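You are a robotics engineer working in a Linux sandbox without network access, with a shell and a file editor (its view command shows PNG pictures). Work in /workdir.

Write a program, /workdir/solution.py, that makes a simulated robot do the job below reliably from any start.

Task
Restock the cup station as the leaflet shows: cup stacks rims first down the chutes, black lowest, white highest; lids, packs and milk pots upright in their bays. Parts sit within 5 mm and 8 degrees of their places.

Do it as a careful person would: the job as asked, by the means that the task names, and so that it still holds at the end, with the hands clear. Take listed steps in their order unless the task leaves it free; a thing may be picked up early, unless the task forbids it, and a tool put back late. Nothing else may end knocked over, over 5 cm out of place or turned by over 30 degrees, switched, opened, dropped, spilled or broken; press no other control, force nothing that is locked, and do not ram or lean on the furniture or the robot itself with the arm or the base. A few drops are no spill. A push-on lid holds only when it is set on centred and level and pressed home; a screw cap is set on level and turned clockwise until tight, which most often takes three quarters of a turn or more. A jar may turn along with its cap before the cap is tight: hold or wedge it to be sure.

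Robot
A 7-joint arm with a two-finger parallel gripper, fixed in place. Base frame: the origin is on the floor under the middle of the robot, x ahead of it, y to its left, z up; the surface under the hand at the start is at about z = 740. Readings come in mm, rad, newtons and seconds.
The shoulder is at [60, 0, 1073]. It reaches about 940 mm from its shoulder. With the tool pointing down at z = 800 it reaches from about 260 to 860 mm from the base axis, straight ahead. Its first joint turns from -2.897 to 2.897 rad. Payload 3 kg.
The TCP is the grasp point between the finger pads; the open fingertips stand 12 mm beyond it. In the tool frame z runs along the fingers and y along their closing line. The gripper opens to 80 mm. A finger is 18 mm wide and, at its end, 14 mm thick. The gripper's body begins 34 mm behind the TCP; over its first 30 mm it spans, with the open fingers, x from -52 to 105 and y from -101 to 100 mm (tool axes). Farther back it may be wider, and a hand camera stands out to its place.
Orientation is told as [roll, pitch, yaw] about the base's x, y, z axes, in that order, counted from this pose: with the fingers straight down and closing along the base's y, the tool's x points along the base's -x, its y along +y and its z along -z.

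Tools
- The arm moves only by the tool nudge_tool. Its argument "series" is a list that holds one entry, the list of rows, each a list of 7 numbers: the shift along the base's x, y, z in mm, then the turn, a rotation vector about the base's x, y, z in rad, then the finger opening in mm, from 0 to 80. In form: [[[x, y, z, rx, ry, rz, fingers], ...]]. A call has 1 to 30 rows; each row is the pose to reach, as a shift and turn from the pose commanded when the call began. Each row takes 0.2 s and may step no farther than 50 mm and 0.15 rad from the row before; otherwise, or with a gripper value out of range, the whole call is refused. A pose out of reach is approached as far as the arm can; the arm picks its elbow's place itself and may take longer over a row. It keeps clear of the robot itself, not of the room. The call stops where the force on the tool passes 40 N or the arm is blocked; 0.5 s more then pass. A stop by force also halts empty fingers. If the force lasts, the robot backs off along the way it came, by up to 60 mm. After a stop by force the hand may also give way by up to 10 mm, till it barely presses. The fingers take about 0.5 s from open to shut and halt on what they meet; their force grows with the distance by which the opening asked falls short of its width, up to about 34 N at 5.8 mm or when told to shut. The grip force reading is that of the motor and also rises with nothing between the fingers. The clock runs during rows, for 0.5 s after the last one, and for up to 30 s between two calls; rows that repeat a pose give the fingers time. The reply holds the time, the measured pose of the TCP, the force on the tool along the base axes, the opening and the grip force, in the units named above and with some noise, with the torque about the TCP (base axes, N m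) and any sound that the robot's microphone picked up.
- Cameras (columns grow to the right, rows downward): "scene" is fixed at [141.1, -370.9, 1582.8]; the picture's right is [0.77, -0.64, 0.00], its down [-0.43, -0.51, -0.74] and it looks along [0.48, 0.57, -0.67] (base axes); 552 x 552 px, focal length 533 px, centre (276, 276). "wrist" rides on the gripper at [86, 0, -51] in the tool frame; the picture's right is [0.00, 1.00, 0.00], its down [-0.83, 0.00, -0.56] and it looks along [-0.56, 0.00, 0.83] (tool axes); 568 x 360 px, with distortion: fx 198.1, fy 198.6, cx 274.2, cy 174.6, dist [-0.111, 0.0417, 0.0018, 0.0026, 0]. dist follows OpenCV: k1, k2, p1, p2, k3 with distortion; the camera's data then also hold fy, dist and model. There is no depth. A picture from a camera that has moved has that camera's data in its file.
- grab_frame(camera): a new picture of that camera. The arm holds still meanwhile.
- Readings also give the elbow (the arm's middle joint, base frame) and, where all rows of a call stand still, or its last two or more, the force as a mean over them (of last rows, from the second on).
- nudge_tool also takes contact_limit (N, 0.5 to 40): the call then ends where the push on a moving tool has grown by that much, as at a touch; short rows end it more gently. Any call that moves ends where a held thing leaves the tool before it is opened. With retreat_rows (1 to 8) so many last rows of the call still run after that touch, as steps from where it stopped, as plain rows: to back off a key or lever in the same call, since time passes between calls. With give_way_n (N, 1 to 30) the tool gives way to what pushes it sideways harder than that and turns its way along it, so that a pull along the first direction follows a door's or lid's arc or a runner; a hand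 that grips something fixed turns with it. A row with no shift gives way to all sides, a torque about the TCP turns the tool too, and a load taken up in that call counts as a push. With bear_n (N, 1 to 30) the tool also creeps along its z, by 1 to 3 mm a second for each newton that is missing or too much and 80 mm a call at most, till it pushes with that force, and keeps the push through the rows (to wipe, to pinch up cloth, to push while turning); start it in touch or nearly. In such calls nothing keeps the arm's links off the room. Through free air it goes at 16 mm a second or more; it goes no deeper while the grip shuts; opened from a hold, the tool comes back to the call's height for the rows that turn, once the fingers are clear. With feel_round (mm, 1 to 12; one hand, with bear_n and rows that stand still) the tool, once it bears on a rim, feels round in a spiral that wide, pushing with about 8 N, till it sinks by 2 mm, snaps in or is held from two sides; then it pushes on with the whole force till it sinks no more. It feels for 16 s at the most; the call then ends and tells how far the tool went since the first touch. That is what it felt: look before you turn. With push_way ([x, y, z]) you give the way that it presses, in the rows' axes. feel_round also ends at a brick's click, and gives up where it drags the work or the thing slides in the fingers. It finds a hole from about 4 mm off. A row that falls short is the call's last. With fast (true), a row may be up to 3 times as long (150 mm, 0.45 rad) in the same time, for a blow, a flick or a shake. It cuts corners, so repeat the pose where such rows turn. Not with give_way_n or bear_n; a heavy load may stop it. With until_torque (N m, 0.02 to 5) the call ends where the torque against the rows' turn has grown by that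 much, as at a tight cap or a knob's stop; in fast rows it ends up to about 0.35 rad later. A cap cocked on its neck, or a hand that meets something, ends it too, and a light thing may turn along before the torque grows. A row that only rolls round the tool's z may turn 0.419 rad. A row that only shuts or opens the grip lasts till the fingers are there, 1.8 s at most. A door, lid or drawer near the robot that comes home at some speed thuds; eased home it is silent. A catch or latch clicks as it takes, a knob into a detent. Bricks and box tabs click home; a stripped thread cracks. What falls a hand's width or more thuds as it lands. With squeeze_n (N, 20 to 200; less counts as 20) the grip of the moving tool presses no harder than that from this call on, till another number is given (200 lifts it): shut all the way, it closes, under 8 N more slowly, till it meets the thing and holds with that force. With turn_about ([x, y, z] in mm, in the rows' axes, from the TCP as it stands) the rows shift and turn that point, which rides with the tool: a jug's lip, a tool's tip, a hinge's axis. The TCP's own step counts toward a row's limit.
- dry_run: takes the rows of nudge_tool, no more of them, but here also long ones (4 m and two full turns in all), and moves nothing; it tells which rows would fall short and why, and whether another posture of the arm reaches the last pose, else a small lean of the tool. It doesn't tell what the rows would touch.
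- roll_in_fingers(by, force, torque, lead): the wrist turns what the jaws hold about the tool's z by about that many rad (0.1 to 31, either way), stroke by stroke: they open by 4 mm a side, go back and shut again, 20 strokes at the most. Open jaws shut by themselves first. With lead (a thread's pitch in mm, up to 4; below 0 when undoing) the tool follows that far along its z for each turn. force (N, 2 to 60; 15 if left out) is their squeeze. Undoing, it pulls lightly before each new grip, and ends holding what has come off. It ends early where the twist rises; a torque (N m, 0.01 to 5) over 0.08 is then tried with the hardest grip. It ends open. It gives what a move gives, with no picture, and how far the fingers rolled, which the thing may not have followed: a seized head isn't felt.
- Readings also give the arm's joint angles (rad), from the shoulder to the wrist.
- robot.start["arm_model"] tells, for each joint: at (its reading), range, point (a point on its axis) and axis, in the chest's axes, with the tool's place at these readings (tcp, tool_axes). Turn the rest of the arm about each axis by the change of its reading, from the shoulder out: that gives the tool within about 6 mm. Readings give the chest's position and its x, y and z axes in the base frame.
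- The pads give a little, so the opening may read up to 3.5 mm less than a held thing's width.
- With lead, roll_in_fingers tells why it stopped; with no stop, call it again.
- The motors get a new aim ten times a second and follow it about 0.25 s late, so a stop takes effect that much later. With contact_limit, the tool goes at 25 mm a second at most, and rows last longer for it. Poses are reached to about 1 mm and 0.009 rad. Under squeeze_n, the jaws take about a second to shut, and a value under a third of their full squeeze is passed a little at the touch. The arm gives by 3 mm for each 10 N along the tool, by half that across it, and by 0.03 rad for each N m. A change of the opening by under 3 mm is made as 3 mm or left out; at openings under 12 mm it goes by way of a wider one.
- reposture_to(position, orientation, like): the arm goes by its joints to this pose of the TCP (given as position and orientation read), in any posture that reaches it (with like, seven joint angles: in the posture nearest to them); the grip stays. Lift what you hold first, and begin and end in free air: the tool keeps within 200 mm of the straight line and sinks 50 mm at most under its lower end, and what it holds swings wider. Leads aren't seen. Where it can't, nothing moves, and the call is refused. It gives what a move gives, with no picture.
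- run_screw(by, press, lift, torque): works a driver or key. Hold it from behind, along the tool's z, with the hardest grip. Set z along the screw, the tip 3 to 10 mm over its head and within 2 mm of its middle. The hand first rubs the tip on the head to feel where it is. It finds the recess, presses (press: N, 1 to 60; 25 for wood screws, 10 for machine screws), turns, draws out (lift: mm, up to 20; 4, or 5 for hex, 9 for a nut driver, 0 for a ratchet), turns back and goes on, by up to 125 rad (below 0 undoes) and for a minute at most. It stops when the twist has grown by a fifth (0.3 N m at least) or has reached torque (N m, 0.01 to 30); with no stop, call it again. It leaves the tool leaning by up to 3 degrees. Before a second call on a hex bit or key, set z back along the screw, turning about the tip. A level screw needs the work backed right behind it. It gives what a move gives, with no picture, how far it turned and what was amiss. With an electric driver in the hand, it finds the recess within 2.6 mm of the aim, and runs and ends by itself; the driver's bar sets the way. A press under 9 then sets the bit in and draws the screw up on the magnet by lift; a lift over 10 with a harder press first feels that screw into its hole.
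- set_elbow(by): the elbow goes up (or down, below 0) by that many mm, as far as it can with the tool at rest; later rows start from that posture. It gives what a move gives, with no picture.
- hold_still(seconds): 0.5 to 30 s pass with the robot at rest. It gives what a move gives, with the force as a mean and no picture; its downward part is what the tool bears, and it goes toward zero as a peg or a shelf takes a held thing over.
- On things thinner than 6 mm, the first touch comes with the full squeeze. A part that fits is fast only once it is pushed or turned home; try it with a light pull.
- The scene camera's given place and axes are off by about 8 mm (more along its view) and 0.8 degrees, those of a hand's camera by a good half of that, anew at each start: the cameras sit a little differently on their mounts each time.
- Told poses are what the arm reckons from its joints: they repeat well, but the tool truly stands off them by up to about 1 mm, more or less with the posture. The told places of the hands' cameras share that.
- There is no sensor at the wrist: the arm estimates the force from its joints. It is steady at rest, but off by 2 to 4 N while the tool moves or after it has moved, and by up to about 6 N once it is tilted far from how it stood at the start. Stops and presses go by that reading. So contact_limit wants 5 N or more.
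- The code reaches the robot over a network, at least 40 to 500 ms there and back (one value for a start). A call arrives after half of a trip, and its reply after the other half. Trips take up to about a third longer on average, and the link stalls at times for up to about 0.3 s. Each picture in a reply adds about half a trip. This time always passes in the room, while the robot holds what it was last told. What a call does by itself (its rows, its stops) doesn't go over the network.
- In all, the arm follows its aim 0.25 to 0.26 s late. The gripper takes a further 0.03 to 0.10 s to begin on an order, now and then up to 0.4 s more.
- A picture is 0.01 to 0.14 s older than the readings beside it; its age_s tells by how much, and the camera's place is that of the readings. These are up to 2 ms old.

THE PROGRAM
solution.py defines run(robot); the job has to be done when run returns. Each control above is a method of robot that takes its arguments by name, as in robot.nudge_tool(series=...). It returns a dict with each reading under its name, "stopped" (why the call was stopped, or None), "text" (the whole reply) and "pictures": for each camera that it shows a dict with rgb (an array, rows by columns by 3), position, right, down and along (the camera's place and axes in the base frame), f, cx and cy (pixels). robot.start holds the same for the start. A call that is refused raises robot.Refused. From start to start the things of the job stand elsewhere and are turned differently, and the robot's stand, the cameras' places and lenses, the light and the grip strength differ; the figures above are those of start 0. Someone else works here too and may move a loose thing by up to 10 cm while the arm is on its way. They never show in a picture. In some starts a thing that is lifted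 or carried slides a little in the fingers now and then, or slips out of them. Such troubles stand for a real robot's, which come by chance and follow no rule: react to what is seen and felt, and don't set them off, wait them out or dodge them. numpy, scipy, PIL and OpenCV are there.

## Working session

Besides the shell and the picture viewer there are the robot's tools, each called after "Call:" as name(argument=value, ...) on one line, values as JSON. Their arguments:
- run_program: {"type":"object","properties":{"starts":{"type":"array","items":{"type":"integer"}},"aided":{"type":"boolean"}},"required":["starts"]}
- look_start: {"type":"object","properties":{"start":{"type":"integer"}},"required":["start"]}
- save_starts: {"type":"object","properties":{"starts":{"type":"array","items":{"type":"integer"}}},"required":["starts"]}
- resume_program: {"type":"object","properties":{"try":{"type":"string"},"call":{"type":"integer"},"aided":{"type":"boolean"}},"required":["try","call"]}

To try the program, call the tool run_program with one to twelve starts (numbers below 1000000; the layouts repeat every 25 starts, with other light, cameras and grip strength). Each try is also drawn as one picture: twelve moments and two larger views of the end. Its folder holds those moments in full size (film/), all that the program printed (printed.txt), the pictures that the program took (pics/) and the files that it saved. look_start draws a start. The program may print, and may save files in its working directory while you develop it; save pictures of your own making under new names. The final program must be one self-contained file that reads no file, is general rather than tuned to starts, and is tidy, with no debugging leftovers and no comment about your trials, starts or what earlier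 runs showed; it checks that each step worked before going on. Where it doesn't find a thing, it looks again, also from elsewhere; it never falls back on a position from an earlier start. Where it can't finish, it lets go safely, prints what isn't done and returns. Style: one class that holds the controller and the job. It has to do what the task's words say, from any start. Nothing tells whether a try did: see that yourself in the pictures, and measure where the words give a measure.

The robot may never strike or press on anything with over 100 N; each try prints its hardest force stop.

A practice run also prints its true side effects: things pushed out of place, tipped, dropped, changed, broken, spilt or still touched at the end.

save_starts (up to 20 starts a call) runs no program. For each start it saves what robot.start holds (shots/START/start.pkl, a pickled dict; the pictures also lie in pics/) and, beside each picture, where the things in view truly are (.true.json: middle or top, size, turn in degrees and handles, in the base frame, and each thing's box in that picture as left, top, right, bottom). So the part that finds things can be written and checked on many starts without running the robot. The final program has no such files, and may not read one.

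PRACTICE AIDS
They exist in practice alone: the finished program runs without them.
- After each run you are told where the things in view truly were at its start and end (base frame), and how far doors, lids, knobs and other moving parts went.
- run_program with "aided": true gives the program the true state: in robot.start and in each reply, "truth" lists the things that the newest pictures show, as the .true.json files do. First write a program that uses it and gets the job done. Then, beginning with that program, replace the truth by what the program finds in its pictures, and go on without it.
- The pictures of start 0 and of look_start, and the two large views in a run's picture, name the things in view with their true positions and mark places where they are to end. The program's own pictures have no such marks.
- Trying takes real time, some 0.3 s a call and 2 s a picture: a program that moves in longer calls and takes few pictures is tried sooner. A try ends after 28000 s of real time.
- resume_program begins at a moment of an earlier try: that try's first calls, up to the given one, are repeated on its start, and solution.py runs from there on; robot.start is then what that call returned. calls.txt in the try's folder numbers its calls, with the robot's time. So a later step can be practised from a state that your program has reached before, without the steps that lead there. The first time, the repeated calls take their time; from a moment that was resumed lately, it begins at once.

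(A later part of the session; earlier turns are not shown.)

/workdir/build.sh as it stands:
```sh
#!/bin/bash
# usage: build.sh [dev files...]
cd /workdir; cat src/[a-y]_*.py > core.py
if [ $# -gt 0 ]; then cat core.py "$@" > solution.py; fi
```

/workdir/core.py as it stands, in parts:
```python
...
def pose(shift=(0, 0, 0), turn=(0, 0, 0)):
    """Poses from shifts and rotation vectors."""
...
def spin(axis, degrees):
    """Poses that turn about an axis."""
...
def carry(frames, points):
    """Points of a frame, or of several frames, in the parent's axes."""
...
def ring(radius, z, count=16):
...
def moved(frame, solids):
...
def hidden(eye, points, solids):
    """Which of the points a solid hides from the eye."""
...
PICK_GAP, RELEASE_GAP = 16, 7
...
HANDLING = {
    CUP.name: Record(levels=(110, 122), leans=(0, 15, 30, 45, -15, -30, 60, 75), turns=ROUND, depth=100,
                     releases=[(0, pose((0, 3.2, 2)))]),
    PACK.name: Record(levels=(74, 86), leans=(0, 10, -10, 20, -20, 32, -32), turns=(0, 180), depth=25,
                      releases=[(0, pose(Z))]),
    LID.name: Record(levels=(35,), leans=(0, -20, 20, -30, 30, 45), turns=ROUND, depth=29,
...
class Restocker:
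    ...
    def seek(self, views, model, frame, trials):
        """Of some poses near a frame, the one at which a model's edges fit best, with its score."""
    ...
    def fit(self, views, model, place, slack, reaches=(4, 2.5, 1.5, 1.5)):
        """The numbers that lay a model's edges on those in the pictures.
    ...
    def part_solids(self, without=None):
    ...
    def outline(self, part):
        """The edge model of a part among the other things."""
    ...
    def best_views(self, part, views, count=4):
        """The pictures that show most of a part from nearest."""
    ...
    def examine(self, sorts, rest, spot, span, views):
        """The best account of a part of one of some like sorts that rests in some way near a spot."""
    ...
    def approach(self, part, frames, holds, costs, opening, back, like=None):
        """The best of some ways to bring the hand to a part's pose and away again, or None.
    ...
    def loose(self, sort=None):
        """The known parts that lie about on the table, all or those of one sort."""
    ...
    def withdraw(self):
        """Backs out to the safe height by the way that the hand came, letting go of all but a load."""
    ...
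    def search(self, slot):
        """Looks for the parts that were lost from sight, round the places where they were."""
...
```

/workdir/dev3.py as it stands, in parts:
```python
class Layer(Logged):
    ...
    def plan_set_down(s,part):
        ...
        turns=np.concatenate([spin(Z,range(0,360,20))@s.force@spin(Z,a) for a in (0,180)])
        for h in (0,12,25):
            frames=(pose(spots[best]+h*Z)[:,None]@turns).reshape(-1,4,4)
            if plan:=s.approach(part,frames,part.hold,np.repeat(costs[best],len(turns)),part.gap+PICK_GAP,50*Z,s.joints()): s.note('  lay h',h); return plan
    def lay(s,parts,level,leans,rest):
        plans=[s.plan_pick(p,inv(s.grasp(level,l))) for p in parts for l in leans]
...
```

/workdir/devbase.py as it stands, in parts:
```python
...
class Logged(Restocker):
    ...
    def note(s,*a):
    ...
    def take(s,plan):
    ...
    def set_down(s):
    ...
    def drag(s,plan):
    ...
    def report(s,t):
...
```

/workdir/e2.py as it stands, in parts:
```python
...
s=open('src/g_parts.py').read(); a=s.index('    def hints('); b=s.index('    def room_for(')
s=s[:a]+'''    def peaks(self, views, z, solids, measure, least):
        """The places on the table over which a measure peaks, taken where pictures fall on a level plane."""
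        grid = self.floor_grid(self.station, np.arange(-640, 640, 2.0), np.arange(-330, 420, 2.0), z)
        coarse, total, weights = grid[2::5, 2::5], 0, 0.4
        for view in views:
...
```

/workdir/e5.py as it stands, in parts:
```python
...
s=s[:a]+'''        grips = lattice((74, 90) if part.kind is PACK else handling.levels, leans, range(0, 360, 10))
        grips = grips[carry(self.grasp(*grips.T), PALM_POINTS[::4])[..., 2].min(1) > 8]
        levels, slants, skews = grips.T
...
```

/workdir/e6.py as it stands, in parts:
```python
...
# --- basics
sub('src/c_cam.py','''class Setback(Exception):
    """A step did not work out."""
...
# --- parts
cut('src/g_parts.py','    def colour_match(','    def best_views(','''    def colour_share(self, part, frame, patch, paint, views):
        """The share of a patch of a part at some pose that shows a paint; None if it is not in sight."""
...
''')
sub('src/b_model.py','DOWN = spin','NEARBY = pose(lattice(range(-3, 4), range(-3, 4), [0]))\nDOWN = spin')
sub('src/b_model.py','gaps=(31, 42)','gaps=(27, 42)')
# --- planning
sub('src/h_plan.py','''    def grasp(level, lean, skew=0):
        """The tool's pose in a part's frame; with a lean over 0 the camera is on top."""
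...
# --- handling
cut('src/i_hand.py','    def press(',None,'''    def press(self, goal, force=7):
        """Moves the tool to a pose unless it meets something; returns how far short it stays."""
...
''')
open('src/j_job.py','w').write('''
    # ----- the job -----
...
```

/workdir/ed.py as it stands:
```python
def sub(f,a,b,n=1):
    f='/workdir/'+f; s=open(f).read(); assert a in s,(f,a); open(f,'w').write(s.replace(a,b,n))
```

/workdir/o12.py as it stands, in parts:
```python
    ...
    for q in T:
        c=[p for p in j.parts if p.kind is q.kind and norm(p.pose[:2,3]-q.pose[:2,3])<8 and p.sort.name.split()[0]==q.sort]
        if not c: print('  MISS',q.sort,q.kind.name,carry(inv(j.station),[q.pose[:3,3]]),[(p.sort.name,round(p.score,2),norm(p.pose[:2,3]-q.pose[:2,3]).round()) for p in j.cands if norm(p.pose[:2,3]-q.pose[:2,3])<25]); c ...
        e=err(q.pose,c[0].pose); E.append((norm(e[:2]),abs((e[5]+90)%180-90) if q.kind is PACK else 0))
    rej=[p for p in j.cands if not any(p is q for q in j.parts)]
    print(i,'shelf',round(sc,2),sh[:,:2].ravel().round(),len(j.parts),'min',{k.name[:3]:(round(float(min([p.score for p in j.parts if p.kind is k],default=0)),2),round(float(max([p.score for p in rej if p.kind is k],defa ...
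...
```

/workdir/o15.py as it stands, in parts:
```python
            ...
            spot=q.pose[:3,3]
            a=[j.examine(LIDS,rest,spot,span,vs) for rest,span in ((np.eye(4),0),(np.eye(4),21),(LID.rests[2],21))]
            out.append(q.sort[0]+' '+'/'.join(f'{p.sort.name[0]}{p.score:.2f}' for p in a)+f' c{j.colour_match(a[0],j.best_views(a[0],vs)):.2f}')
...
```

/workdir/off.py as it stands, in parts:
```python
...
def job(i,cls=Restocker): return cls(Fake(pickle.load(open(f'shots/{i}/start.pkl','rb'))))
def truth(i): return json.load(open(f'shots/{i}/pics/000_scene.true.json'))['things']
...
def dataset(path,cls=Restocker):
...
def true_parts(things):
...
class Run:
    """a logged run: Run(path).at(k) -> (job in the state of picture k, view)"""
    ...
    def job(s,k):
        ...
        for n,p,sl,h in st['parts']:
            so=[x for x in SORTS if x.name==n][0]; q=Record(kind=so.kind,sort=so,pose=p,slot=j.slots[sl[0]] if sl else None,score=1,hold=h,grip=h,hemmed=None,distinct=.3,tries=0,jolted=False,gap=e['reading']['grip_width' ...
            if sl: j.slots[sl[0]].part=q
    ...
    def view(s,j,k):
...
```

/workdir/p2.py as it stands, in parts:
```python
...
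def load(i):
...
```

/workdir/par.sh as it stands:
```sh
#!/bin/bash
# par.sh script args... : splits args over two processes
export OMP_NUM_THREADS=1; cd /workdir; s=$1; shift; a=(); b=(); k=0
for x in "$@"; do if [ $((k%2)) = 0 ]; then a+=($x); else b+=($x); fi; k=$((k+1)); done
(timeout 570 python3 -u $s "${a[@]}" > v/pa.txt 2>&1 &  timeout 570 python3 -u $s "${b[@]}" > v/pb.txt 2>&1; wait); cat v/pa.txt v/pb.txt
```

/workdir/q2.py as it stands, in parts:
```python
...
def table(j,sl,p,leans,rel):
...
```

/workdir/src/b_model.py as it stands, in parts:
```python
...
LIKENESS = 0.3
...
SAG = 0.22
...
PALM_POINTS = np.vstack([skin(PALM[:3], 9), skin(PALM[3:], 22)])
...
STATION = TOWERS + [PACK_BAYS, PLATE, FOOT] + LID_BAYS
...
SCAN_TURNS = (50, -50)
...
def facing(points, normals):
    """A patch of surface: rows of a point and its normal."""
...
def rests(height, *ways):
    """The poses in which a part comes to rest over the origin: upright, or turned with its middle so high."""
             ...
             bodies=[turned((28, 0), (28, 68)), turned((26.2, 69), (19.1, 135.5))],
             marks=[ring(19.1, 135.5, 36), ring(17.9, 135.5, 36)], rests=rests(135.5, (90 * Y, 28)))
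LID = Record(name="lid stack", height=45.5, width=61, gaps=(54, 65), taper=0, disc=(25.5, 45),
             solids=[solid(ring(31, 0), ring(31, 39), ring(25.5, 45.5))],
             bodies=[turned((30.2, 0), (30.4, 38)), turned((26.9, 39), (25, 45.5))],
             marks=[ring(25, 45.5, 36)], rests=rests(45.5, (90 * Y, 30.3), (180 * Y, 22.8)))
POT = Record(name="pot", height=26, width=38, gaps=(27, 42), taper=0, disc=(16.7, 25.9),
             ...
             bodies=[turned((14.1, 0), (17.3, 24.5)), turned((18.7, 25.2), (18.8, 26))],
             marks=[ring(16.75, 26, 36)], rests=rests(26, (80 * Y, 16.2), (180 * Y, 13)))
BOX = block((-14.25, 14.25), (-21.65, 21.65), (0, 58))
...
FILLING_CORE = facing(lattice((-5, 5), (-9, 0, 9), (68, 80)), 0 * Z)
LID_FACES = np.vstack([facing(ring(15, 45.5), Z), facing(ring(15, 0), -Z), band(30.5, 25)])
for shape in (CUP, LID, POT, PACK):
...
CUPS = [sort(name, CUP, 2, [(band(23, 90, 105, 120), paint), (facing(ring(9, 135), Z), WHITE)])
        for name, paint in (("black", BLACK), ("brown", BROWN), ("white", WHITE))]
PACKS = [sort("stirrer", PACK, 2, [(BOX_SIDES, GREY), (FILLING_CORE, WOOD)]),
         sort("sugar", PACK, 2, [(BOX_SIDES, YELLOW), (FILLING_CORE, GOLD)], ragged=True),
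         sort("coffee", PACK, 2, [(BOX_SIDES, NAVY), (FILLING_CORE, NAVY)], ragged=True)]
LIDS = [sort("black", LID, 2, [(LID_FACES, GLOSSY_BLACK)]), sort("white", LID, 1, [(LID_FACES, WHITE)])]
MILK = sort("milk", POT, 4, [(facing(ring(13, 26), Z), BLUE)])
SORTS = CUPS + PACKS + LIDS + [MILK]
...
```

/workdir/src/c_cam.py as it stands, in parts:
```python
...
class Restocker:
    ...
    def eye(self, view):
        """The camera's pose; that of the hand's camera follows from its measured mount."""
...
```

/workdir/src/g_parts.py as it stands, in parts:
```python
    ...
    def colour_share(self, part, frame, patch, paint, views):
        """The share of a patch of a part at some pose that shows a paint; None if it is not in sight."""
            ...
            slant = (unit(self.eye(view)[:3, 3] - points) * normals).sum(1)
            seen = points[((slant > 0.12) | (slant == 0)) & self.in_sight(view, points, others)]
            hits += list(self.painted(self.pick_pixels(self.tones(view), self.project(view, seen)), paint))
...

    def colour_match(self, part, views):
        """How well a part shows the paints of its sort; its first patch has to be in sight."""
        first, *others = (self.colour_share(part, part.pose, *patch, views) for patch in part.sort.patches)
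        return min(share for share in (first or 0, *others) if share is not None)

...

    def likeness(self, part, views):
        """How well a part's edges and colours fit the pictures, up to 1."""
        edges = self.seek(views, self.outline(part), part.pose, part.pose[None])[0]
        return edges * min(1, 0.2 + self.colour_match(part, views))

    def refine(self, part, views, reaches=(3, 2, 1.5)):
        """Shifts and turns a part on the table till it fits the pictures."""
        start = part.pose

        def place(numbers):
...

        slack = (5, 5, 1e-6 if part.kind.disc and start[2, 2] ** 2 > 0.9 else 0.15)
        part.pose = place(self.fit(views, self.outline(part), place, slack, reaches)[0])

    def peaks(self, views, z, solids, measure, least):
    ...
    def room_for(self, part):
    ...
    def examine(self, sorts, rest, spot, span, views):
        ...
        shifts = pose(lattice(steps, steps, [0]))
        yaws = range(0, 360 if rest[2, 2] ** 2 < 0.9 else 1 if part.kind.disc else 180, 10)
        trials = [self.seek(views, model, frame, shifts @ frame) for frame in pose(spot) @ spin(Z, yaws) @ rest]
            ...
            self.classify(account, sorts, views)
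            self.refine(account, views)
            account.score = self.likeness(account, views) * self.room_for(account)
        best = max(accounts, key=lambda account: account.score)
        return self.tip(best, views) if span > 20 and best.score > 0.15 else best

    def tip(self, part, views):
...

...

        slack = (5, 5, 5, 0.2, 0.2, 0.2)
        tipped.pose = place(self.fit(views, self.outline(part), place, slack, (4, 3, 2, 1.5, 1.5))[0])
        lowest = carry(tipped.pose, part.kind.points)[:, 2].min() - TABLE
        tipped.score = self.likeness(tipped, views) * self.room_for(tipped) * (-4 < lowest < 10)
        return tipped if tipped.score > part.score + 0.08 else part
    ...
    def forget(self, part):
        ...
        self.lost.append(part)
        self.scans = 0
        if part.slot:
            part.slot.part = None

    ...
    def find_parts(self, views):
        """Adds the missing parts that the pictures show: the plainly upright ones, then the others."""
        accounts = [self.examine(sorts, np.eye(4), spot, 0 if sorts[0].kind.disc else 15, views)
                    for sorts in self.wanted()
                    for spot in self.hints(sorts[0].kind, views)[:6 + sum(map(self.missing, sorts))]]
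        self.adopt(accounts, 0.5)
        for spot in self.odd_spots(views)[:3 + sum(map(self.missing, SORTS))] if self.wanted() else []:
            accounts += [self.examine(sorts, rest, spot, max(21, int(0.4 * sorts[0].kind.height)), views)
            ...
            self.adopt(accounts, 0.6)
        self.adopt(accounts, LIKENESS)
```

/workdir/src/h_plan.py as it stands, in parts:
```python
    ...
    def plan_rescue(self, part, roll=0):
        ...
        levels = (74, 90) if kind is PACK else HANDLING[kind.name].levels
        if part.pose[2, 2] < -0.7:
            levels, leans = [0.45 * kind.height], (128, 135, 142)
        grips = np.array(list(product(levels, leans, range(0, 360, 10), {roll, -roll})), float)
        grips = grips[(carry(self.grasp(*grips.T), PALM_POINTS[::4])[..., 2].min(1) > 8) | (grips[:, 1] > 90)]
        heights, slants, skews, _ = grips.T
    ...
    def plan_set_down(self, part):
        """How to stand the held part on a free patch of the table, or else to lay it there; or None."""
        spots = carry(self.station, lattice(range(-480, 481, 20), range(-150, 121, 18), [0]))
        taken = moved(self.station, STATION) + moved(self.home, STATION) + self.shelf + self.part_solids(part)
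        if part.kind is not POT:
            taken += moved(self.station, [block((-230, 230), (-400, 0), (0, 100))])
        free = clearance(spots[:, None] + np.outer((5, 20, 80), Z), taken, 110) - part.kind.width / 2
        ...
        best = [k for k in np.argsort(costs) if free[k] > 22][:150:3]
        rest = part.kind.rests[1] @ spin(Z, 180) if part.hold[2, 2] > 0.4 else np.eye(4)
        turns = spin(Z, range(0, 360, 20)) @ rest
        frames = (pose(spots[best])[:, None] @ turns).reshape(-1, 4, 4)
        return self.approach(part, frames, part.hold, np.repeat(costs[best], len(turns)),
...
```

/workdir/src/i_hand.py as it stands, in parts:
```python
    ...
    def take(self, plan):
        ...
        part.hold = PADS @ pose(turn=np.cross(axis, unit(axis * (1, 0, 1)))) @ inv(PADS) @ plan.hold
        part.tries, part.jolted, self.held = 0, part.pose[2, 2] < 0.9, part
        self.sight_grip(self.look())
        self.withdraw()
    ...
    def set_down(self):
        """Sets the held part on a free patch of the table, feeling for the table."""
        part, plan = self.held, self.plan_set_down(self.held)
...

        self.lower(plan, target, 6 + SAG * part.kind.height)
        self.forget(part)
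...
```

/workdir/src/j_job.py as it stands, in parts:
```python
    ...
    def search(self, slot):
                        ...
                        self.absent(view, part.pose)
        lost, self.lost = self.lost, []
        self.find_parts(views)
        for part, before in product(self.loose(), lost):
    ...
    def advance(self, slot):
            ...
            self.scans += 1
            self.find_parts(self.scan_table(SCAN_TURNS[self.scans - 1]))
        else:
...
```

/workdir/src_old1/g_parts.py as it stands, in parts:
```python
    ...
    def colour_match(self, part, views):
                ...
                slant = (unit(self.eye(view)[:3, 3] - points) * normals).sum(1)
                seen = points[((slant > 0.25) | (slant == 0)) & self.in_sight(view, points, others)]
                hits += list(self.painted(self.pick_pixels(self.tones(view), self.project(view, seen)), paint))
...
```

View /workdir/v/a.png

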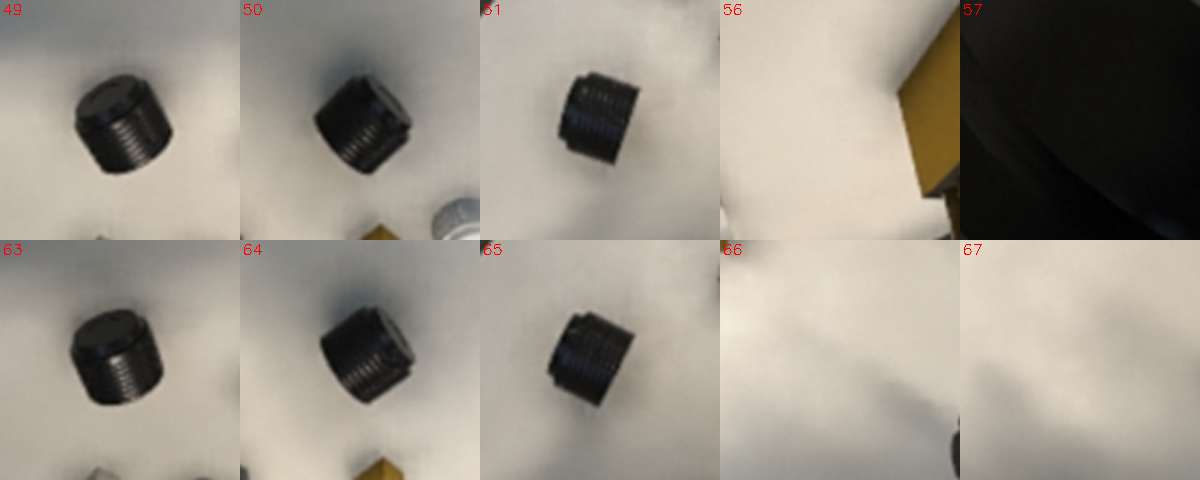

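```bash
cd /workdir; cat > z2.py <<'EOF'
from off import *
for n in sys.argv[1:]:
    r=Run(n); seen={}
    for k,e in enumerate(r.log):
        S=e['state']['station']
        for t in e['truth'] or []:
            c=carry(inv(S),[t['centre']])[0]
            if t.get('tilt',0)>10 and c[2]<45 and 'leaf' not in t['name']:
                key=(t['name'],tuple((c/6).round()))
                seen.setdefault(key,[c.round(1),t['tilt'],t['yaw'],[]])[3].append(k)
    for key,x in seen.items(): print(n,key[0],*x[:3],x[3][:3],len(x[3]))
print(t)
EOF
python3 z2.py 014_start2 014_start3
```

```text
014_start2 black espresso cup stack [418.1  89.1  28. ] 98 -166.0 [21, 22, 23] 132
014_start2 white espresso cup stack [-472.8 -150.2   28. ] 98 100.0 [30, 31, 32] 139
014_start2 black espresso lid stack [ 480.2 -129.9   31. ] 90 -110.0 [49, 50, 51] 13
014_start2 black espresso lid stack [ 485.9 -134.1   30. ] 90 -117.0 [62, 63, 64] 4
014_start2 white espresso lid stack [ 393.9 -264.9 -710. ] 90 48.0 [66, 67, 68] 411
014_start3 white espresso cup stack [-419.4 -153.    28. ] 98 119.0 [21, 22, 23] 90
014_start3 white espresso lid stack [439.7 102.2  31. ] 90 -150.0 [39, 40, 41] 156
{'name': 'coffee pack', 'centre': [579.0, 158.0, 841.0], 'size': [29.0, 44.0, 99.0], 'yaw': -89.0, 'tilt': 0, 'foot_top_z': [792.0, 891.0]}
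```

```bash
cd /workdir; python3 - <<'EOF'
from ed import sub
sub('src/b_model.py','rests=rests(135.5, (90 * Y, 28))','rests=rests(135.5, (98 * Y, 28))')
EOF
./build.sh devbase.py; ls runs; cat > z3.py <<'EOF'
from off import *
# scores of each rest at the true place
for a in sys.argv[1:]:
    n,ks,name,x,y=a.split(':'); r=Run(n); ks=eval(f'[{ks}]'); j=r.job(ks[0]); vs=[r.view(j,k) for k in ks]
    sort=[s for s in SORTS if s.name.startswith(name)][0]; sorts=[g for g in (CUPS,PACKS,LIDS,[MILK]) if any(s is sort for s in g)][0]
    spot=carry(j.station,[(float(x),float(y),0)])[0]; out=[]
    for rest in sort.kind.rests:
        t=time.time(); p=j.examine([sort],rest,spot,max(21,int(.4*sort.kind.height)),vs); bv=j.best_views(p,vs)
        out.append(f"{p.score:.2f} (e{j.seek(bv,j.outline(p),p.pose,p.pose[None])[0]:.2f} z{p.pose[2,2]:.2f} {carry(inv(j.station)@p.pose,[Z*p.kind.height/2])[0].round()} {time.time()-t:.1f}s)")
    print(n,name,*out)
EOF
./par.sh z3.py "014_start2:21,22,23:black cup:418:89" "014_start2:30,31,32:white cup:-473:-150" "014_start2:49,50,51:black lid:480:-130" "014_start2:77,78,79:milk:480:-148" "014_start3:21,22,23:white cup:-419:-153" "014_start3:39,40,41:white lid:440:102" "014_start3:146,147,148:white lid:440:102" "014_start3:57,58,59:milk:366:-155" "014_start3:66,67,68:milk:471:-142" "014_start3:30,31,32:black lid:441:-117"
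```

```text
002_start3
004_start0
005_start0
006_start0
007_start0
008_start0
009_start1
009_start10
009_start11
009_start12
009_start13
009_start14
009_start15
009_start16
009_start17
009_start18
009_start19
009_start2
009_start20
009_start21
009_start22
009_start23
009_start24
009_start3
009_start4
009_start5
009_start6
009_start7
009_start8
009_start9
010_start13
010_start14
010_start15
010_start16
010_start17
010_start18
010_start19
010_start20
010_start21
010_start22
010_start23
010_start24
011_start1
011_start2
012_start13
012_start15
012_start2
012_start22
012_start23
012_start3
013_start6
013_start7
013_start8
013_start9
014_start2
014_start3
Traceback (most recent call last):
  File "/workdir/z3.py", line 4, in <module>
    n,ks,name,x,y=a.split(':'); r=Run(n); ks=eval(f'[{ks}]'); j=r.job(ks[0]); vs=[r.view(j,k) for k in ks]
    ^^^^^^^^^^^^^
ValueError: not enough values to unpack (expected 5, got 3)
Traceback (most recent call last):
  File "/workdir/z3.py", line 4, in <module>
    n,ks,name,x,y=a.split(':'); r=Run(n); ks=eval(f'[{ks}]'); j=r.job(ks[0]); vs=[r.view(j,k) for k in ks]
    ^^^^^^^^^^^^^
ValueError: not enough values to unpack (expected 5, got 3)
```

```bash
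cd /workdir; sed -i 's/s.name.startswith(name)/s.name.startswith(name.replace("_"," "))/' z3.py; cat > z3.sh <<'EOF'
./par.sh z3.py 014_start2:21,22,23:black_cup:418:89 014_start2:30,31,32:white_cup:-473:-150 014_start2:49,50,51:black_lid:480:-130 014_start2:77,78,79:milk:480:-148 014_start3:21,22,23:white_cup:-419:-153 014_start3:39,40,41:white_lid:440:102 014_start3:146,147,148:white_lid:440:102 014_start3:57,58,59:milk:366:-155 014_start3:66,67,68:milk:471:-142 014_start3:30,31,32:black_lid:441:-117
EOF
bash z3.sh
```

```text
014_start2 black_cup 0.07 (e0.27 z1.00 [408.  53.  68.] 0.4s) 0.54 (e0.57 z-0.14 [417.  88.  28.] 6.8s)
014_start2 black_lid 0.58 (e0.58 z1.00 [ 480. -126.   23.] 0.2s) 0.72 (e0.72 z0.00 [ 480. -130.   30.] 1.1s) 0.71 (e0.71 z-1.00 [ 480. -125.   23.] 0.1s)
014_start3 white_cup 0.18 (e0.18 z1.00 [-443. -130.   68.] 0.5s) 0.50 (e0.50 z-0.14 [-420. -153.   28.] 6.7s)
014_start3 white_lid 0.28 (e0.28 z1.00 [437.  99.  23.] 0.2s) 0.43 (e0.43 z0.00 [440. 102.  30.] 1.2s) 0.26 (e0.26 z-1.00 [439.  95.  23.] 0.1s)
014_start3 milk 0.15 (e0.43 z1.00 [ 481. -153.   13.] 0.1s) 0.68 (e0.68 z0.17 [ 482. -149.   16.] 1.0s) 0.09 (e0.46 z-1.00 [ 479. -150.   13.] 0.1s)
014_start2 white_cup 0.25 (e0.25 z1.00 [-465. -151.   68.] 0.5s) 0.52 (e0.52 z-0.14 [-474. -152.   28.] 7.2s)
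014_start2 milk 0.11 (e0.54 z1.00 [ 481. -150.   13.] 0.1s) 0.12 (e0.59 z0.17 [ 478. -149.   16.] 0.8s) 0.11 (e0.56 z-1.00 [ 479. -149.   13.] 0.1s)
014_start3 white_lid 0.25 (e0.25 z1.00 [440.  99.  23.] 0.2s) 0.36 (e0.36 z0.00 [440. 102.  30.] 1.2s) 0.19 (e0.19 z-1.00 [437.  97.  23.] 0.1s)
014_start3 milk 0.12 (e0.34 z1.00 [ 381. -157.   13.] 0.1s) 0.69 (e0.69 z0.17 [ 378. -159.   16.] 1.1s) 0.08 (e0.41 z-1.00 [ 377. -158.   13.] 0.1s)
014_start3 black_lid 0.77 (e0.79 z1.00 [ 440. -116.   23.] 0.2s) 0.55 (e0.55 z0.00 [ 444. -120.   30.] 1.4s) 0.77 (e0.77 z-1.00 [ 440. -116.   23.] 0.2s)
```

```bash
cd /workdir; python3 - <<'EOF'
from ed import sub
sub('src/b_model.py','rests=rests(45.5, (90 * Y, 30.3), (180 * Y, 22.8)))','rests=rests(45.5, (90 * Y, 30.3)))')
sub('src/b_model.py','rests=rests(26, (80 * Y, 16.2), (180 * Y, 13)))','rests=rests(26, (80 * Y, 16.2)))')
sub('src/b_model.py','facing(ring(15, 45.5), Z), facing(ring(15, 0), -Z), band','facing(ring(15, 45.5), Z), band')
sub('src/g_parts.py','''        """How well a part shows the paints of its sort; its first patch has to be in sight."""
        first, *others = (self.colour_share(part, part.pose, *patch, views) for patch in part.sort.patches)
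        return min(share for share in (first or 0, *others) if share is not None)''','''        """How well a part shows the paints of its sort; it is in doubt while its first patch is hidden."""
        first, *others = (self.colour_share(part, part.pose, *patch, views) for patch in part.sort.patches)
        return min(share for share in (0.4 if first is None else first, *others) if share is not None)''')
sub('src/g_parts.py','''start[2, 2] ** 2 > 0.9 else''','''start[2, 2] > 0.95 else''')
sub('src/g_parts.py','''360 if rest[2, 2] ** 2 < 0.9 else''','''360 if rest[2, 2] < 0.95 else''')
sub('src/g_parts.py','''        """Adds the missing parts that the pictures show: the plainly upright ones, then the others."""''','''        """Adds the missing parts that the pictures show: the plainly upright ones, then the others.

        A lid stack looks much the same standing and lying, so both are weighed. A faint
        account is believed only once the whole table has been scanned for a better one.
        """''')
sub('src/g_parts.py','''        self.adopt(accounts, 0.5)
''','''        accounts += [self.examine([part.sort], LID.rests[1], part.pose[:3, 3], 21, views)
                     for part in accounts if part.kind is LID and part.score > LIKENESS]
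        self.adopt(accounts, 0.5)
''')
sub('src/g_parts.py','''        self.adopt(accounts, LIKENESS)''','''        self.adopt(accounts, LIKENESS + 0.05 * (len(SCAN_TURNS) - self.scans))''')
sub('src/c_cam.py','''        self.scans = 0
''','''        self.scans = 0
        self.close_ups = []
''')
sub('src/j_job.py','''        lost, self.lost = self.lost, []
''','''        lost, self.lost, self.close_ups = self.lost, [], views
''')
sub('src/j_job.py','''self.find_parts(self.scan_table(SCAN_TURNS''','''self.find_parts(self.close_ups + self.scan_table(SCAN_TURNS''')
sub('src/h_plan.py','''        if part.pose[2, 2] < -0.7:
            levels, leans = [0.45 * kind.height], (128, 135, 142)
''','')
sub('src/h_plan.py','''        grips = grips[(carry(self.grasp(*grips.T), PALM_POINTS[::4])[..., 2].min(1) > 8) | (grips[:, 1] > 90)]''','''        grips = grips[carry(self.grasp(*grips.T), PALM_POINTS[::4])[..., 2].min(1) > 8]''')
sub('src/h_plan.py','''free patch of the table, or else to lay it there; or None."""''','''free patch of the table, or None."""''')
sub('src/h_plan.py','''        taken = moved(self.station, STATION) + moved(self.home, STATION) + self.shelf + self.part_solids(part)
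''','''        taken = moved(self.station, STATION) + moved(self.home, STATION) + self.shelf
        taken += self.part_solids(part) + part.shunned
''')
sub('src/h_plan.py','''        rest = part.kind.rests[1] @ spin(Z, 180) if part.hold[2, 2] > 0.4 else np.eye(4)
        turns = spin(Z, range(0, 360, 20)) @ rest
''','''        turns = spin(Z, range(0, 360, 20))
''')
sub('src/i_hand.py','''        part.tries, part.jolted, self.held = 0, part.pose[2, 2] < 0.9, part
''','''        part.tries, part.shunned, part.jolted, self.held = 0, [], part.pose[2, 2] < 0.9, part
''')
sub('src/i_hand.py','''        """Sets the held part on a free patch of the table, feeling for the table."""''','''        """Sets the held part on a free patch, feeling for the table; no patch is tried twice."""''')
sub('src/i_hand.py','''        self.lower(plan, target, 6 + SAG''','''        part.shunned += moved(plan.frame, part.kind.solids)
        self.lower(plan, target, 6 + SAG''')
sub('off.py','tries=0,','tries=0,shunned=[],')
sub('o15.py','(LID.rests[2],21)','(LID.rests[1],21)')
EOF
./build.sh devbase.py; ./par.sh o15.py $(seq 1 24) | sed 's/ c[0-9.]*//g'
```

```text
1 b b0.73/b0.72/b0.45 | w w0.65/w0.65/w0.41 | b b0.85/b0.85/b0.54
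3 b b0.81/b0.81/b0.45 | w w0.66/w0.66/w0.40 | b b0.77/b0.77/b0.45
5 b b0.75/b0.75/w0.46 | w w0.60/w0.60/w0.44 | b b0.73/b0.74/b0.45
7 b b0.69/b0.68/b0.53 | w w0.70/w0.70/w0.49 | b b0.80/b0.80/b0.56
9 b b0.63/b0.63/b0.52 | w w0.64/w0.64/w0.43 | b b0.75/b0.75/b0.34
11 b b0.74/b0.74/b0.63 | w w0.63/w0.65/w0.42 | b b0.83/b0.83/b0.50
13 b b0.76/b0.78/b0.51 | w w0.66/w0.66/w0.40 | b b0.81/b0.82/b0.57
15 b b0.71/b0.72/b0.61 | w w0.66/w0.66/w0.40 | b b0.78/b0.78/b0.48
17 b b0.78/b0.78/b0.70 | w w0.54/w0.56/w0.39 | b b0.82/b0.82/b0.54
19 b b0.76/b0.77/b0.73 | w w0.59/w0.63/w0.34 | b b0.77/b0.77/b0.45
21 b b0.67/b0.65/w0.33 | w w0.59/w0.59/w0.31 | b b0.68/b0.70/b0.38
23 b b0.78/b0.78/b0.43 | w w0.73/w0.73/w0.45 | b b0.78/b0.78/b0.49
2 b b0.75/b0.75/b0.58 | w w0.60/w0.61/w0.39 | b b0.82/b0.81/b0.61
4 b b0.76/b0.76/b0.47 | w w0.59/w0.59/w0.48 | b b0.76/b0.76/b0.51
6 b b0.77/b0.77/b0.60 | w w0.60/w0.62/w0.40 | b b0.71/b0.74/b0.50
8 b b0.76/b0.76/b0.54 | w w0.60/w0.63/w0.48 | b b0.77/b0.77/b0.47
10 b b0.78/b0.77/b0.45 | w w0.56/w0.56/w0.40 | b b0.75/b0.75/b0.56
12 b b0.68/b0.68/b0.48 | w w0.65/w0.65/w0.42 | b b0.80/b0.80/b0.54
14 b b0.67/b0.69/w0.45 | w w0.65/w0.65/w0.39 | b b0.69/b0.70/b0.36
16 b b0.73/b0.73/b0.56 | w w0.57/w0.57/w0.32 | b b0.80/b0.80/b0.50
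18 b b0.77/b0.77/b0.54 | w w0.62/w0.62/w0.38 | b b0.75/b0.73/b0.40
20 b b0.76/b0.76/b0.60 | w w0.56/w0.56/w0.41 | b b0.76/b0.76/b0.73
22 b b0.74/b0.76/w0.47 | w w0.61/w0.61/w0.41 | b b0.78/b0.78/b0.46
24 b b0.77/b0.77/b0.62 | w w0.61/w0.61/w0.44 | b b0.70/b0.70/b0.52
```

```bash
cd /workdir; cat > z4.py <<'EOF'
from off import *
cal=pickle.load(open('cal2.pkl','rb'))
def both(j,sorts,spot,vs):
    out=[]
    for rest in LID.rests:
        p=j.examine(sorts,rest,spot,21,vs); bv=j.best_views(p,vs); st=p.pose
        q=j.fit(bv,j.outline(p),lambda n:pose(n)@st,(.01,.01,.01),(1.5,))[1]
        out.append(f'{p.score:.2f},{q:.2f}')
    return '/'.join(out)
for i in map(int,sys.argv[1:]):
    j,vs,d=dataset(f'runs/009_start{i}'); j.mount,j.station=cal[i]
    P,j.shelf=pickle.load(open(f'v/parts{i}.pkl','rb'))
    print(i,[q.sort[0]+both(j,LIDS,q.pose[:3,3],vs) for q in true_parts(truth(i)) if q.kind is LID])
if sys.argv[1]=='17':
  for n,ks,x,y in (('014_start2',(49,50,51),480,-130),('014_start2',(63,64,65),485,-135),('014_start3',(39,40,41),440,102),('014_start3',(146,147,148),440,102)):
    r=Run(n); j=r.job(ks[0]); print(n,both(j,LIDS,carry(j.station,[(x,y,0)])[0],[r.view(j,k) for k in ks]))
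EOF
./par.sh z4.py 17 19 20 11 15 9 4 8
```

```text
17 ['b0.78,0.61/0.70,0.47', 'w0.56,0.51/0.39,0.33', 'b0.82,0.62/0.54,0.34']
20 ['b0.76,0.58/0.60,0.16', 'w0.56,0.49/0.41,0.30', 'b0.76,0.54/0.73,0.32']
15 ['b0.72,0.58/0.61,0.38', 'w0.66,0.65/0.40,0.39', 'b0.78,0.61/0.48,0.37']
4 ['b0.76,0.57/0.47,0.31', 'w0.59,0.44/0.48,0.21', 'b0.76,0.44/0.51,0.26']
014_start2 0.58,0.26/0.72,0.65
014_start2 0.56,0.31/0.69,0.39
014_start3 0.25,0.18/0.36,0.38
014_start3 0.28,0.17/0.43,0.44
19 ['b0.77,0.58/0.73,0.40', 'w0.63,0.51/0.34,0.25', 'b0.77,0.48/0.45,0.26']
11 ['b0.74,0.59/0.63,0.41', 'w0.65,0.48/0.42,0.30', 'b0.83,0.61/0.50,0.38']
9 ['b0.63,0.55/0.52,0.44', 'w0.64,0.59/0.43,0.44', 'b0.75,0.52/0.34,0.28']
8 ['b0.76,0.53/0.54,0.34', 'w0.63,0.51/0.48,0.34', 'b0.77,0.54/0.47,0.19']
```

```bash
cd /workdir; python3 - <<'EOF'
from ed import sub
sub('src/g_parts.py','''    def likeness(self, part, views):
        """How well a part's edges and colours fit the pictures, up to 1."""
        edges = self.seek(views, self.outline(part), part.pose, part.pose[None])[0]
        return edges * min(1, 0.2 + self.colour_match(part, views))
''','''    def likeness(self, part, views, quality):
        """How well a part's edges and colours fit the pictures, given the quality of its last fit."""
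        edges = 0.55 * self.seek(views, self.outline(part), part.pose, part.pose[None])[0] + 0.6 * quality
        return edges * min(1, 0.2 + self.colour_match(part, views)) * self.room_for(part)
''')
sub('src/g_parts.py','''"""Shifts and turns a part on the table till it fits the pictures."""''','''"""Shifts and turns a part on the table till it fits the pictures; tells how well."""''')
sub('src/g_parts.py','''        part.pose = place(self.fit(views, self.outline(part), place, slack, reaches)[0])
''','''        numbers, quality = self.fit(views, self.outline(part), place, slack, (3, 2, 1.5))
        part.pose = place(numbers)
        return quality
''')
sub('src/g_parts.py','''def refine(self, part, views, reaches=(3, 2, 1.5)):''','''def refine(self, part, views):''')
sub('src/g_parts.py','''            self.refine(account, views)
            account.score = self.likeness(account, views) * self.room_for(account)
''','''            account.score = self.likeness(account, views, self.refine(account, views))
''')
sub('src/g_parts.py','''        tipped.pose = place(self.fit(views, self.outline(part), place, slack, (4, 3, 2, 1.5, 1.5))[0])
''','''        numbers, quality = self.fit(views, self.outline(part), place, slack, (4, 3, 2, 1.5, 1.5))
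        tipped.pose = place(numbers)
''')
sub('src/g_parts.py','''self.likeness(tipped, views) * self.room_for(tipped) * (-4''','''self.likeness(tipped, views, quality) * (-4''')
sub('o12.py',"rej=[p for p in j.cands if not any(p is q for q in j.parts)]","rej=[p for p in j.cands if not any(p.kind is q.kind and norm(p.pose[:2,3]-q.pose[:2,3])<35 for q in j.parts)]")
sub('o12.py',"and p.sort.name.split()[0]==q.sort]","and p.sort.name.split()[0]==q.sort and p.pose[2,2]>.99]")
EOF
./build.sh devbase.py; bash z3.sh; export OMP_NUM_THREADS=1; (python3 -u o12.py $(seq 1 2 24) > v/o12a.txt 2>&1 &) ; timeout 500 python3 -u o12.py $(seq 2 2 24) > v/o12b.txt 2>&1; cat v/o12a.txt v/o12b.txt | sed 's/np.float64//g; s/shelf.*\] 1/ 1/' | cut -c1-220
```

```text
014_start2 black_cup 0.09 (e0.27 z1.00 [408.  53.  68.] 0.4s) 0.65 (e0.57 z-0.14 [417.  88.  28.] 7.1s)
014_start2 black_lid 0.56 (e0.65 z0.98 [ 480. -125.   29.] 0.2s) 0.79 (e0.72 z0.00 [ 480. -130.   30.] 1.3s)
014_start3 white_cup 0.22 (e0.18 z1.00 [-443. -130.   68.] 0.6s) 0.61 (e0.50 z-0.14 [-420. -153.   28.] 7.1s)
014_start3 white_lid 0.25 (e0.28 z1.00 [437.  99.  23.] 0.2s) 0.50 (e0.43 z0.00 [440. 102.  30.] 1.2s)
014_start3 milk 0.16 (e0.43 z1.00 [ 481. -153.   13.] 0.2s) 0.74 (e0.66 z0.17 [ 482. -149.   16.] 1.0s)
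014_start2 white_cup 0.30 (e0.25 z1.00 [-465. -151.   68.] 0.6s) 0.70 (e0.55 z-0.10 [-473. -151.   25.] 7.2s)
014_start2 milk 0.11 (e0.54 z1.00 [ 481. -150.   13.] 0.1s) 0.16 (e0.59 z0.17 [ 478. -149.   16.] 1.0s)
014_start3 white_lid 0.24 (e0.25 z1.00 [440.  99.  23.] 0.2s) 0.43 (e0.36 z0.00 [440. 102.  30.] 1.2s)
014_start3 milk 0.14 (e0.34 z1.00 [ 381. -157.   13.] 0.1s) 0.76 (e0.69 z0.17 [ 378. -159.   16.] 1.0s)
014_start3 black_lid 0.71 (e0.79 z1.00 [ 440. -116.   23.] 0.3s) 0.50 (e0.55 z0.00 [ 444. -120.   30.] 1.3s)
1  19 min {'cup': (0.72, 0.33), 'pac': (0.84, 0.29), 'lid': (0.68, 0.47), 'pot': (0.71, 0.18)} err [1.65 0.86] 0.89 0.3 20.6
3  19 min {'cup': (0.56, 0.27), 'pac': (0.71, 0.0), 'lid': (0.69, 0.43), 'pot': (0.92, 0.0)} err [1.66 0.97] 0.87 0.3 20.2
5  19 min {'cup': (0.63, 0.25), 'pac': (0.8, 0.18), 'lid': (0.65, 0.36), 'pot': (0.85, 0.0)} err [1.43 1.76] 0.92 0.2 25.3
7  19 min {'cup': (0.72, 0.37), 'pac': (0.88, 0.24), 'lid': (0.72, 0.44), 'pot': (0.94, 0.0)} err [1.72 0.7 ] 0.99 0.2 20.4
9  19 min {'cup': (0.62, 0.27), 'pac': (0.7, 0.18), 'lid': (0.65, 0.35), 'pot': (0.53, 0.0)} err [2.92 0.61] 0.98 0.2 22.3
11  19 min {'cup': (0.64, 0.23), 'pac': (0.83, 0.23), 'lid': (0.68, 0.44), 'pot': (0.95, 0.17)} err [1.97 0.59] 0.78 0.3 26.1
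13  1.3 0.3 23.3
15  19 min {'cup': (0.62, 0.26), 'pac': (0.81, 0.19), 'lid': (0.74, 0.35), 'pot': (0.92, 0.0)} err [1.56 0.84] 0.81 0.2 22.4
17  1.08 0.2 25.9
19  1.29 0.3 23.8
21  19 min {'cup': (0.58, 0.37), 'pac': (0.71, 0.0), 'lid': (0.65, 0.4), 'pot': (0.82, 0.0)} err [1.61 1.43] 0.84 0.3 29.2
2  1.08 0.2 22.7
4  1.31 0.3 19.3
6  1.53 0.2 18.2
8  1.15 0.2 28.5
10  19 min {'cup': (0.54, 0.21), 'pac': (0.69, 0.11), 'lid': (0.54, 0.34), 'pot': (0.76, 0.0)} err [5.1  4.75] 2.24 0.3 20.8
12  1.27 0.2 22.9
14  19 min {'cup': (0.59, 0.34), 'pac': (0.75, 0.15), 'lid': (0.61, 0.42), 'pot': (0.87, 0.0)} err [1.91 1.01] 0.99 0.2 21.2
16  19 min {'cup': (0.56, 0.27), 'pac': (0.87, 0.18), 'lid': (0.59, 0.39), 'pot': (0.87, 0.0)} err [2.09 0.99] 0.78 0.3 27.6
18  1.1 0.2 21.4
20  1.5 0.3 23.9
22  19 min {'cup': (0.62, 0.5), 'pac': (0.77, 0.15), 'lid': (0.63, 0.43), 'pot': (0.88, 0.22)} err [1.83 1.87] 0.79 0.3 20.0
24  1.0 0.2 20.9
```

```bash
cd /workdir; sleep 20; cat v/o12a.txt v/o12b.txt | sed 's/np.float64//g; s/shelf[^]]*\]//' | cut -c1-200 | grep -E '^(13|17|19|2|4|6|8|12|18|20|23|24| +MISS) '; python3 z1.py 014_start2 480 -148 77,78,79 30
```

```text
13  19 min {'cup': (0.65, 0.29), 'pac': (0.74, 0.26), 'lid': (0.69, 0.32), 'pot': (0.86, 0.14)} err [2.23 1.64] 1.3 0.3 23.3
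17  19 min {'cup': (0.73, 0.31), 'pac': (0.87, 0.19), 'lid': (0.65, 0.42), 'pot': (0.92, 0.0)} err [3.51 0.4 ] 1.08 0.2 25.9
19  19 min {'cup': (0.67, 0.2), 'pac': (0.61, 0.19), 'lid': (0.64, 0.42), 'pot': (0.75, 0.22)} err [2.7  0.62] 1.29 0.3 23.8
23  19 min {'cup': (0.71, 0.34), 'pac': (0.76, 0.33), 'lid': (0.76, 0.37), 'pot': (0.97, 0.0)} err [1.95 0.96] 0.87 0.2 20.1
2  19 min {'cup': (0.7, 0.28), 'pac': (0.75, 0.22), 'lid': (0.66, 0.38), 'pot': (0.79, 0.0)} err [2.24 0.7 ] 1.08 0.2 22.7
4  19 min {'cup': (0.63, 0.44), 'pac': (0.63, 0.19), 'lid': (0.6, 0.27), 'pot': (0.91, 0.0)} err [2.7  1.43] 1.31 0.3 19.3
6  19 min {'cup': (0.59, 0.21), 'pac': (0.8, 0.31), 'lid': (0.63, 0.5), 'pot': (0.86, 0.21)} err [3.51 1.45] 1.53 0.2 18.2
8  19 min {'cup': (0.62, 0.35), 'pac': (0.75, 0.22), 'lid': (0.65, 0.48), 'pot': (0.84, 0.18)} err [2.28 0.83] 1.15 0.2 28.5
12  19 min {'cup': (0.52, 0.39), 'pac': (0.84, 0.16), 'lid': (0.62, 0.35), 'pot': (0.76, 0.22)} err [2.7  2.39] 1.27 0.2 22.9
18  19 min {'cup': (0.56, 0.21), 'pac': (0.73, 0.0), 'lid': (0.62, 0.4), 'pot': (0.82, 0.15)} err [2.07 1.34] 1.1 0.2 21.4
20  19 min {'cup': (0.63, 0.26), 'pac': (0.56, 0.16), 'lid': (0.62, 0.51), 'pot': (0.9, 0.16)} err [3.06 1.6 ] 1.5 0.3 23.9
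24  19 min {'cup': (0.59, 0.21), 'pac': (0.7, 0.17), 'lid': (0.66, 0.56), 'pot': (0.83, 0.22)} err [2.05 0.92] 1.0 0.2 20.9
77 []
78 []
79 []
```

View /workdir/v/a.png

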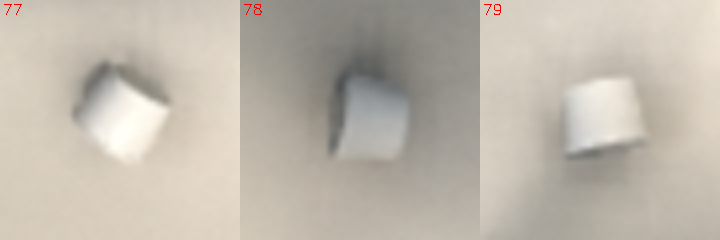

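```bash
cd /workdir; python3 - <<'EOF'
from ed import sub
sub('src/g_parts.py','(slant > 0.12)','(slant > 0.25)')
sub('dev3.py','for h in (0,12,25):','for h in (0,12,25,40,55):')
s=open('dev3.py').read()
s=s[:s.index('    def lay(')]+'''    def lay(s,parts,level,leans,rest,skew=0):
        plans=[s.approach(p,p.pose@spin(Z,HANDLING[p.kind.name].turns),inv(s.grasp(level,l,skew)),np.zeros(len(HANDLING[p.kind.name].turns)),(25 if skew else p.kind.width)+PICK_GAP,50*Z) for p in parts for l in leans]
        plan=max(filter(None,plans),key=lambda p:p.merit,default=None)
        if not plan: s.note('LAY no pick'); return []
        sort=plan.part.sort; others=[p for p in s.loose(sort) if p is not plan.part]
        try:
            s.take(plan); s.force=plan.part.kind.rests[rest]; s.set_down()
        except Setback as e: s.report(e)
        s.force=None; s.tidy(); s.note('LAID',sort.name,rest)
        return [p for p in s.loose(sort) if not any(p is o for o in others)]
    def tidy(s):
        for _ in range(6):
            try:
                s.withdraw()
                if s.lost: s.search(Record(sort=None))
                elif s.held: s.set_down()
                else: return
            except Setback as e: s.report(e)
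    def pull(s,parts):
        plan=next(filter(None,map(s.plan_drag,parts)),None)
        if not plan: return s.note('PULL no plan')
        try: s.drag(plan)
        except Setback as e: s.report(e)
        s.tidy()
    def survey(s):
        super().survey()
        s.pull(s.loose(LIDS[0])); s.pull(s.loose(MILK))
        s.pull(s.lay(s.loose(PACKS[0]),74,(32,-32,45,-45),1))
        s.lay(s.loose(PACKS[2]),74,(32,-32,45,-45),1)
        s.lay(s.loose(PACKS[1]),74,(32,-32,45,-45),2,90)
        s.lay([p for p in s.loose(PACKS[0]) if p.pose[2,2]>.9],74,(32,-32,45,-45),2,90)
        s.lay(s.loose(LIDS[0]),35,(45,),1)
        s.lay(s.loose(CUPS[1]),110,(30,45,60),1)
        s.note('JOB')
Job=Layer
'''
open('dev3.py','w').write(s)
EOF
./build.sh devbase.py dev3.py; python3 z3.py 014_start2:77,78,79:milk:480:-148 014_start3:57,58,59:milk:366:-155; ./par.sh o12.py 9 20 12 10 | sed 's/np.float64//g; s/shelf[^]]*\]//'
```

```text
014_start2 milk 0.11 (e0.54 z1.00 [ 481. -150.   13.] 0.1s) 0.49 (e0.59 z0.17 [ 478. -149.   16.] 0.9s)
014_start3 milk 0.14 (e0.34 z1.00 [ 381. -157.   13.] 0.1s) 0.76 (e0.69 z0.17 [ 378. -159.   16.] 0.9s)
9  19 min {'cup': (0.64, 0.23), 'pac': (0.7, 0.18), 'lid': (0.68, 0.36), 'pot': (0.53, 0.0)} err [2.92 0.61] 0.98 0.2 21.0
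12  19 min {'cup': (0.55, 0.39), 'pac': (0.84, 0.16), 'lid': (0.64, 0.34), 'pot': (0.76, 0.22)} err [2.7  2.39] 1.27 0.2 21.3
20  19 min {'cup': (0.63, 0.26), 'pac': (0.67, 0.16), 'lid': (0.62, 0.54), 'pot': (0.9, 0.16)} err [3.06 1.6 ] 1.51 0.3 30.7
10  19 min {'cup': (0.58, 0.2), 'pac': (0.69, 0.1), 'lid': (0.54, 0.34), 'pot': (0.76, 0.0)} err [5.1  4.75] 2.25 0.2 17.6
```

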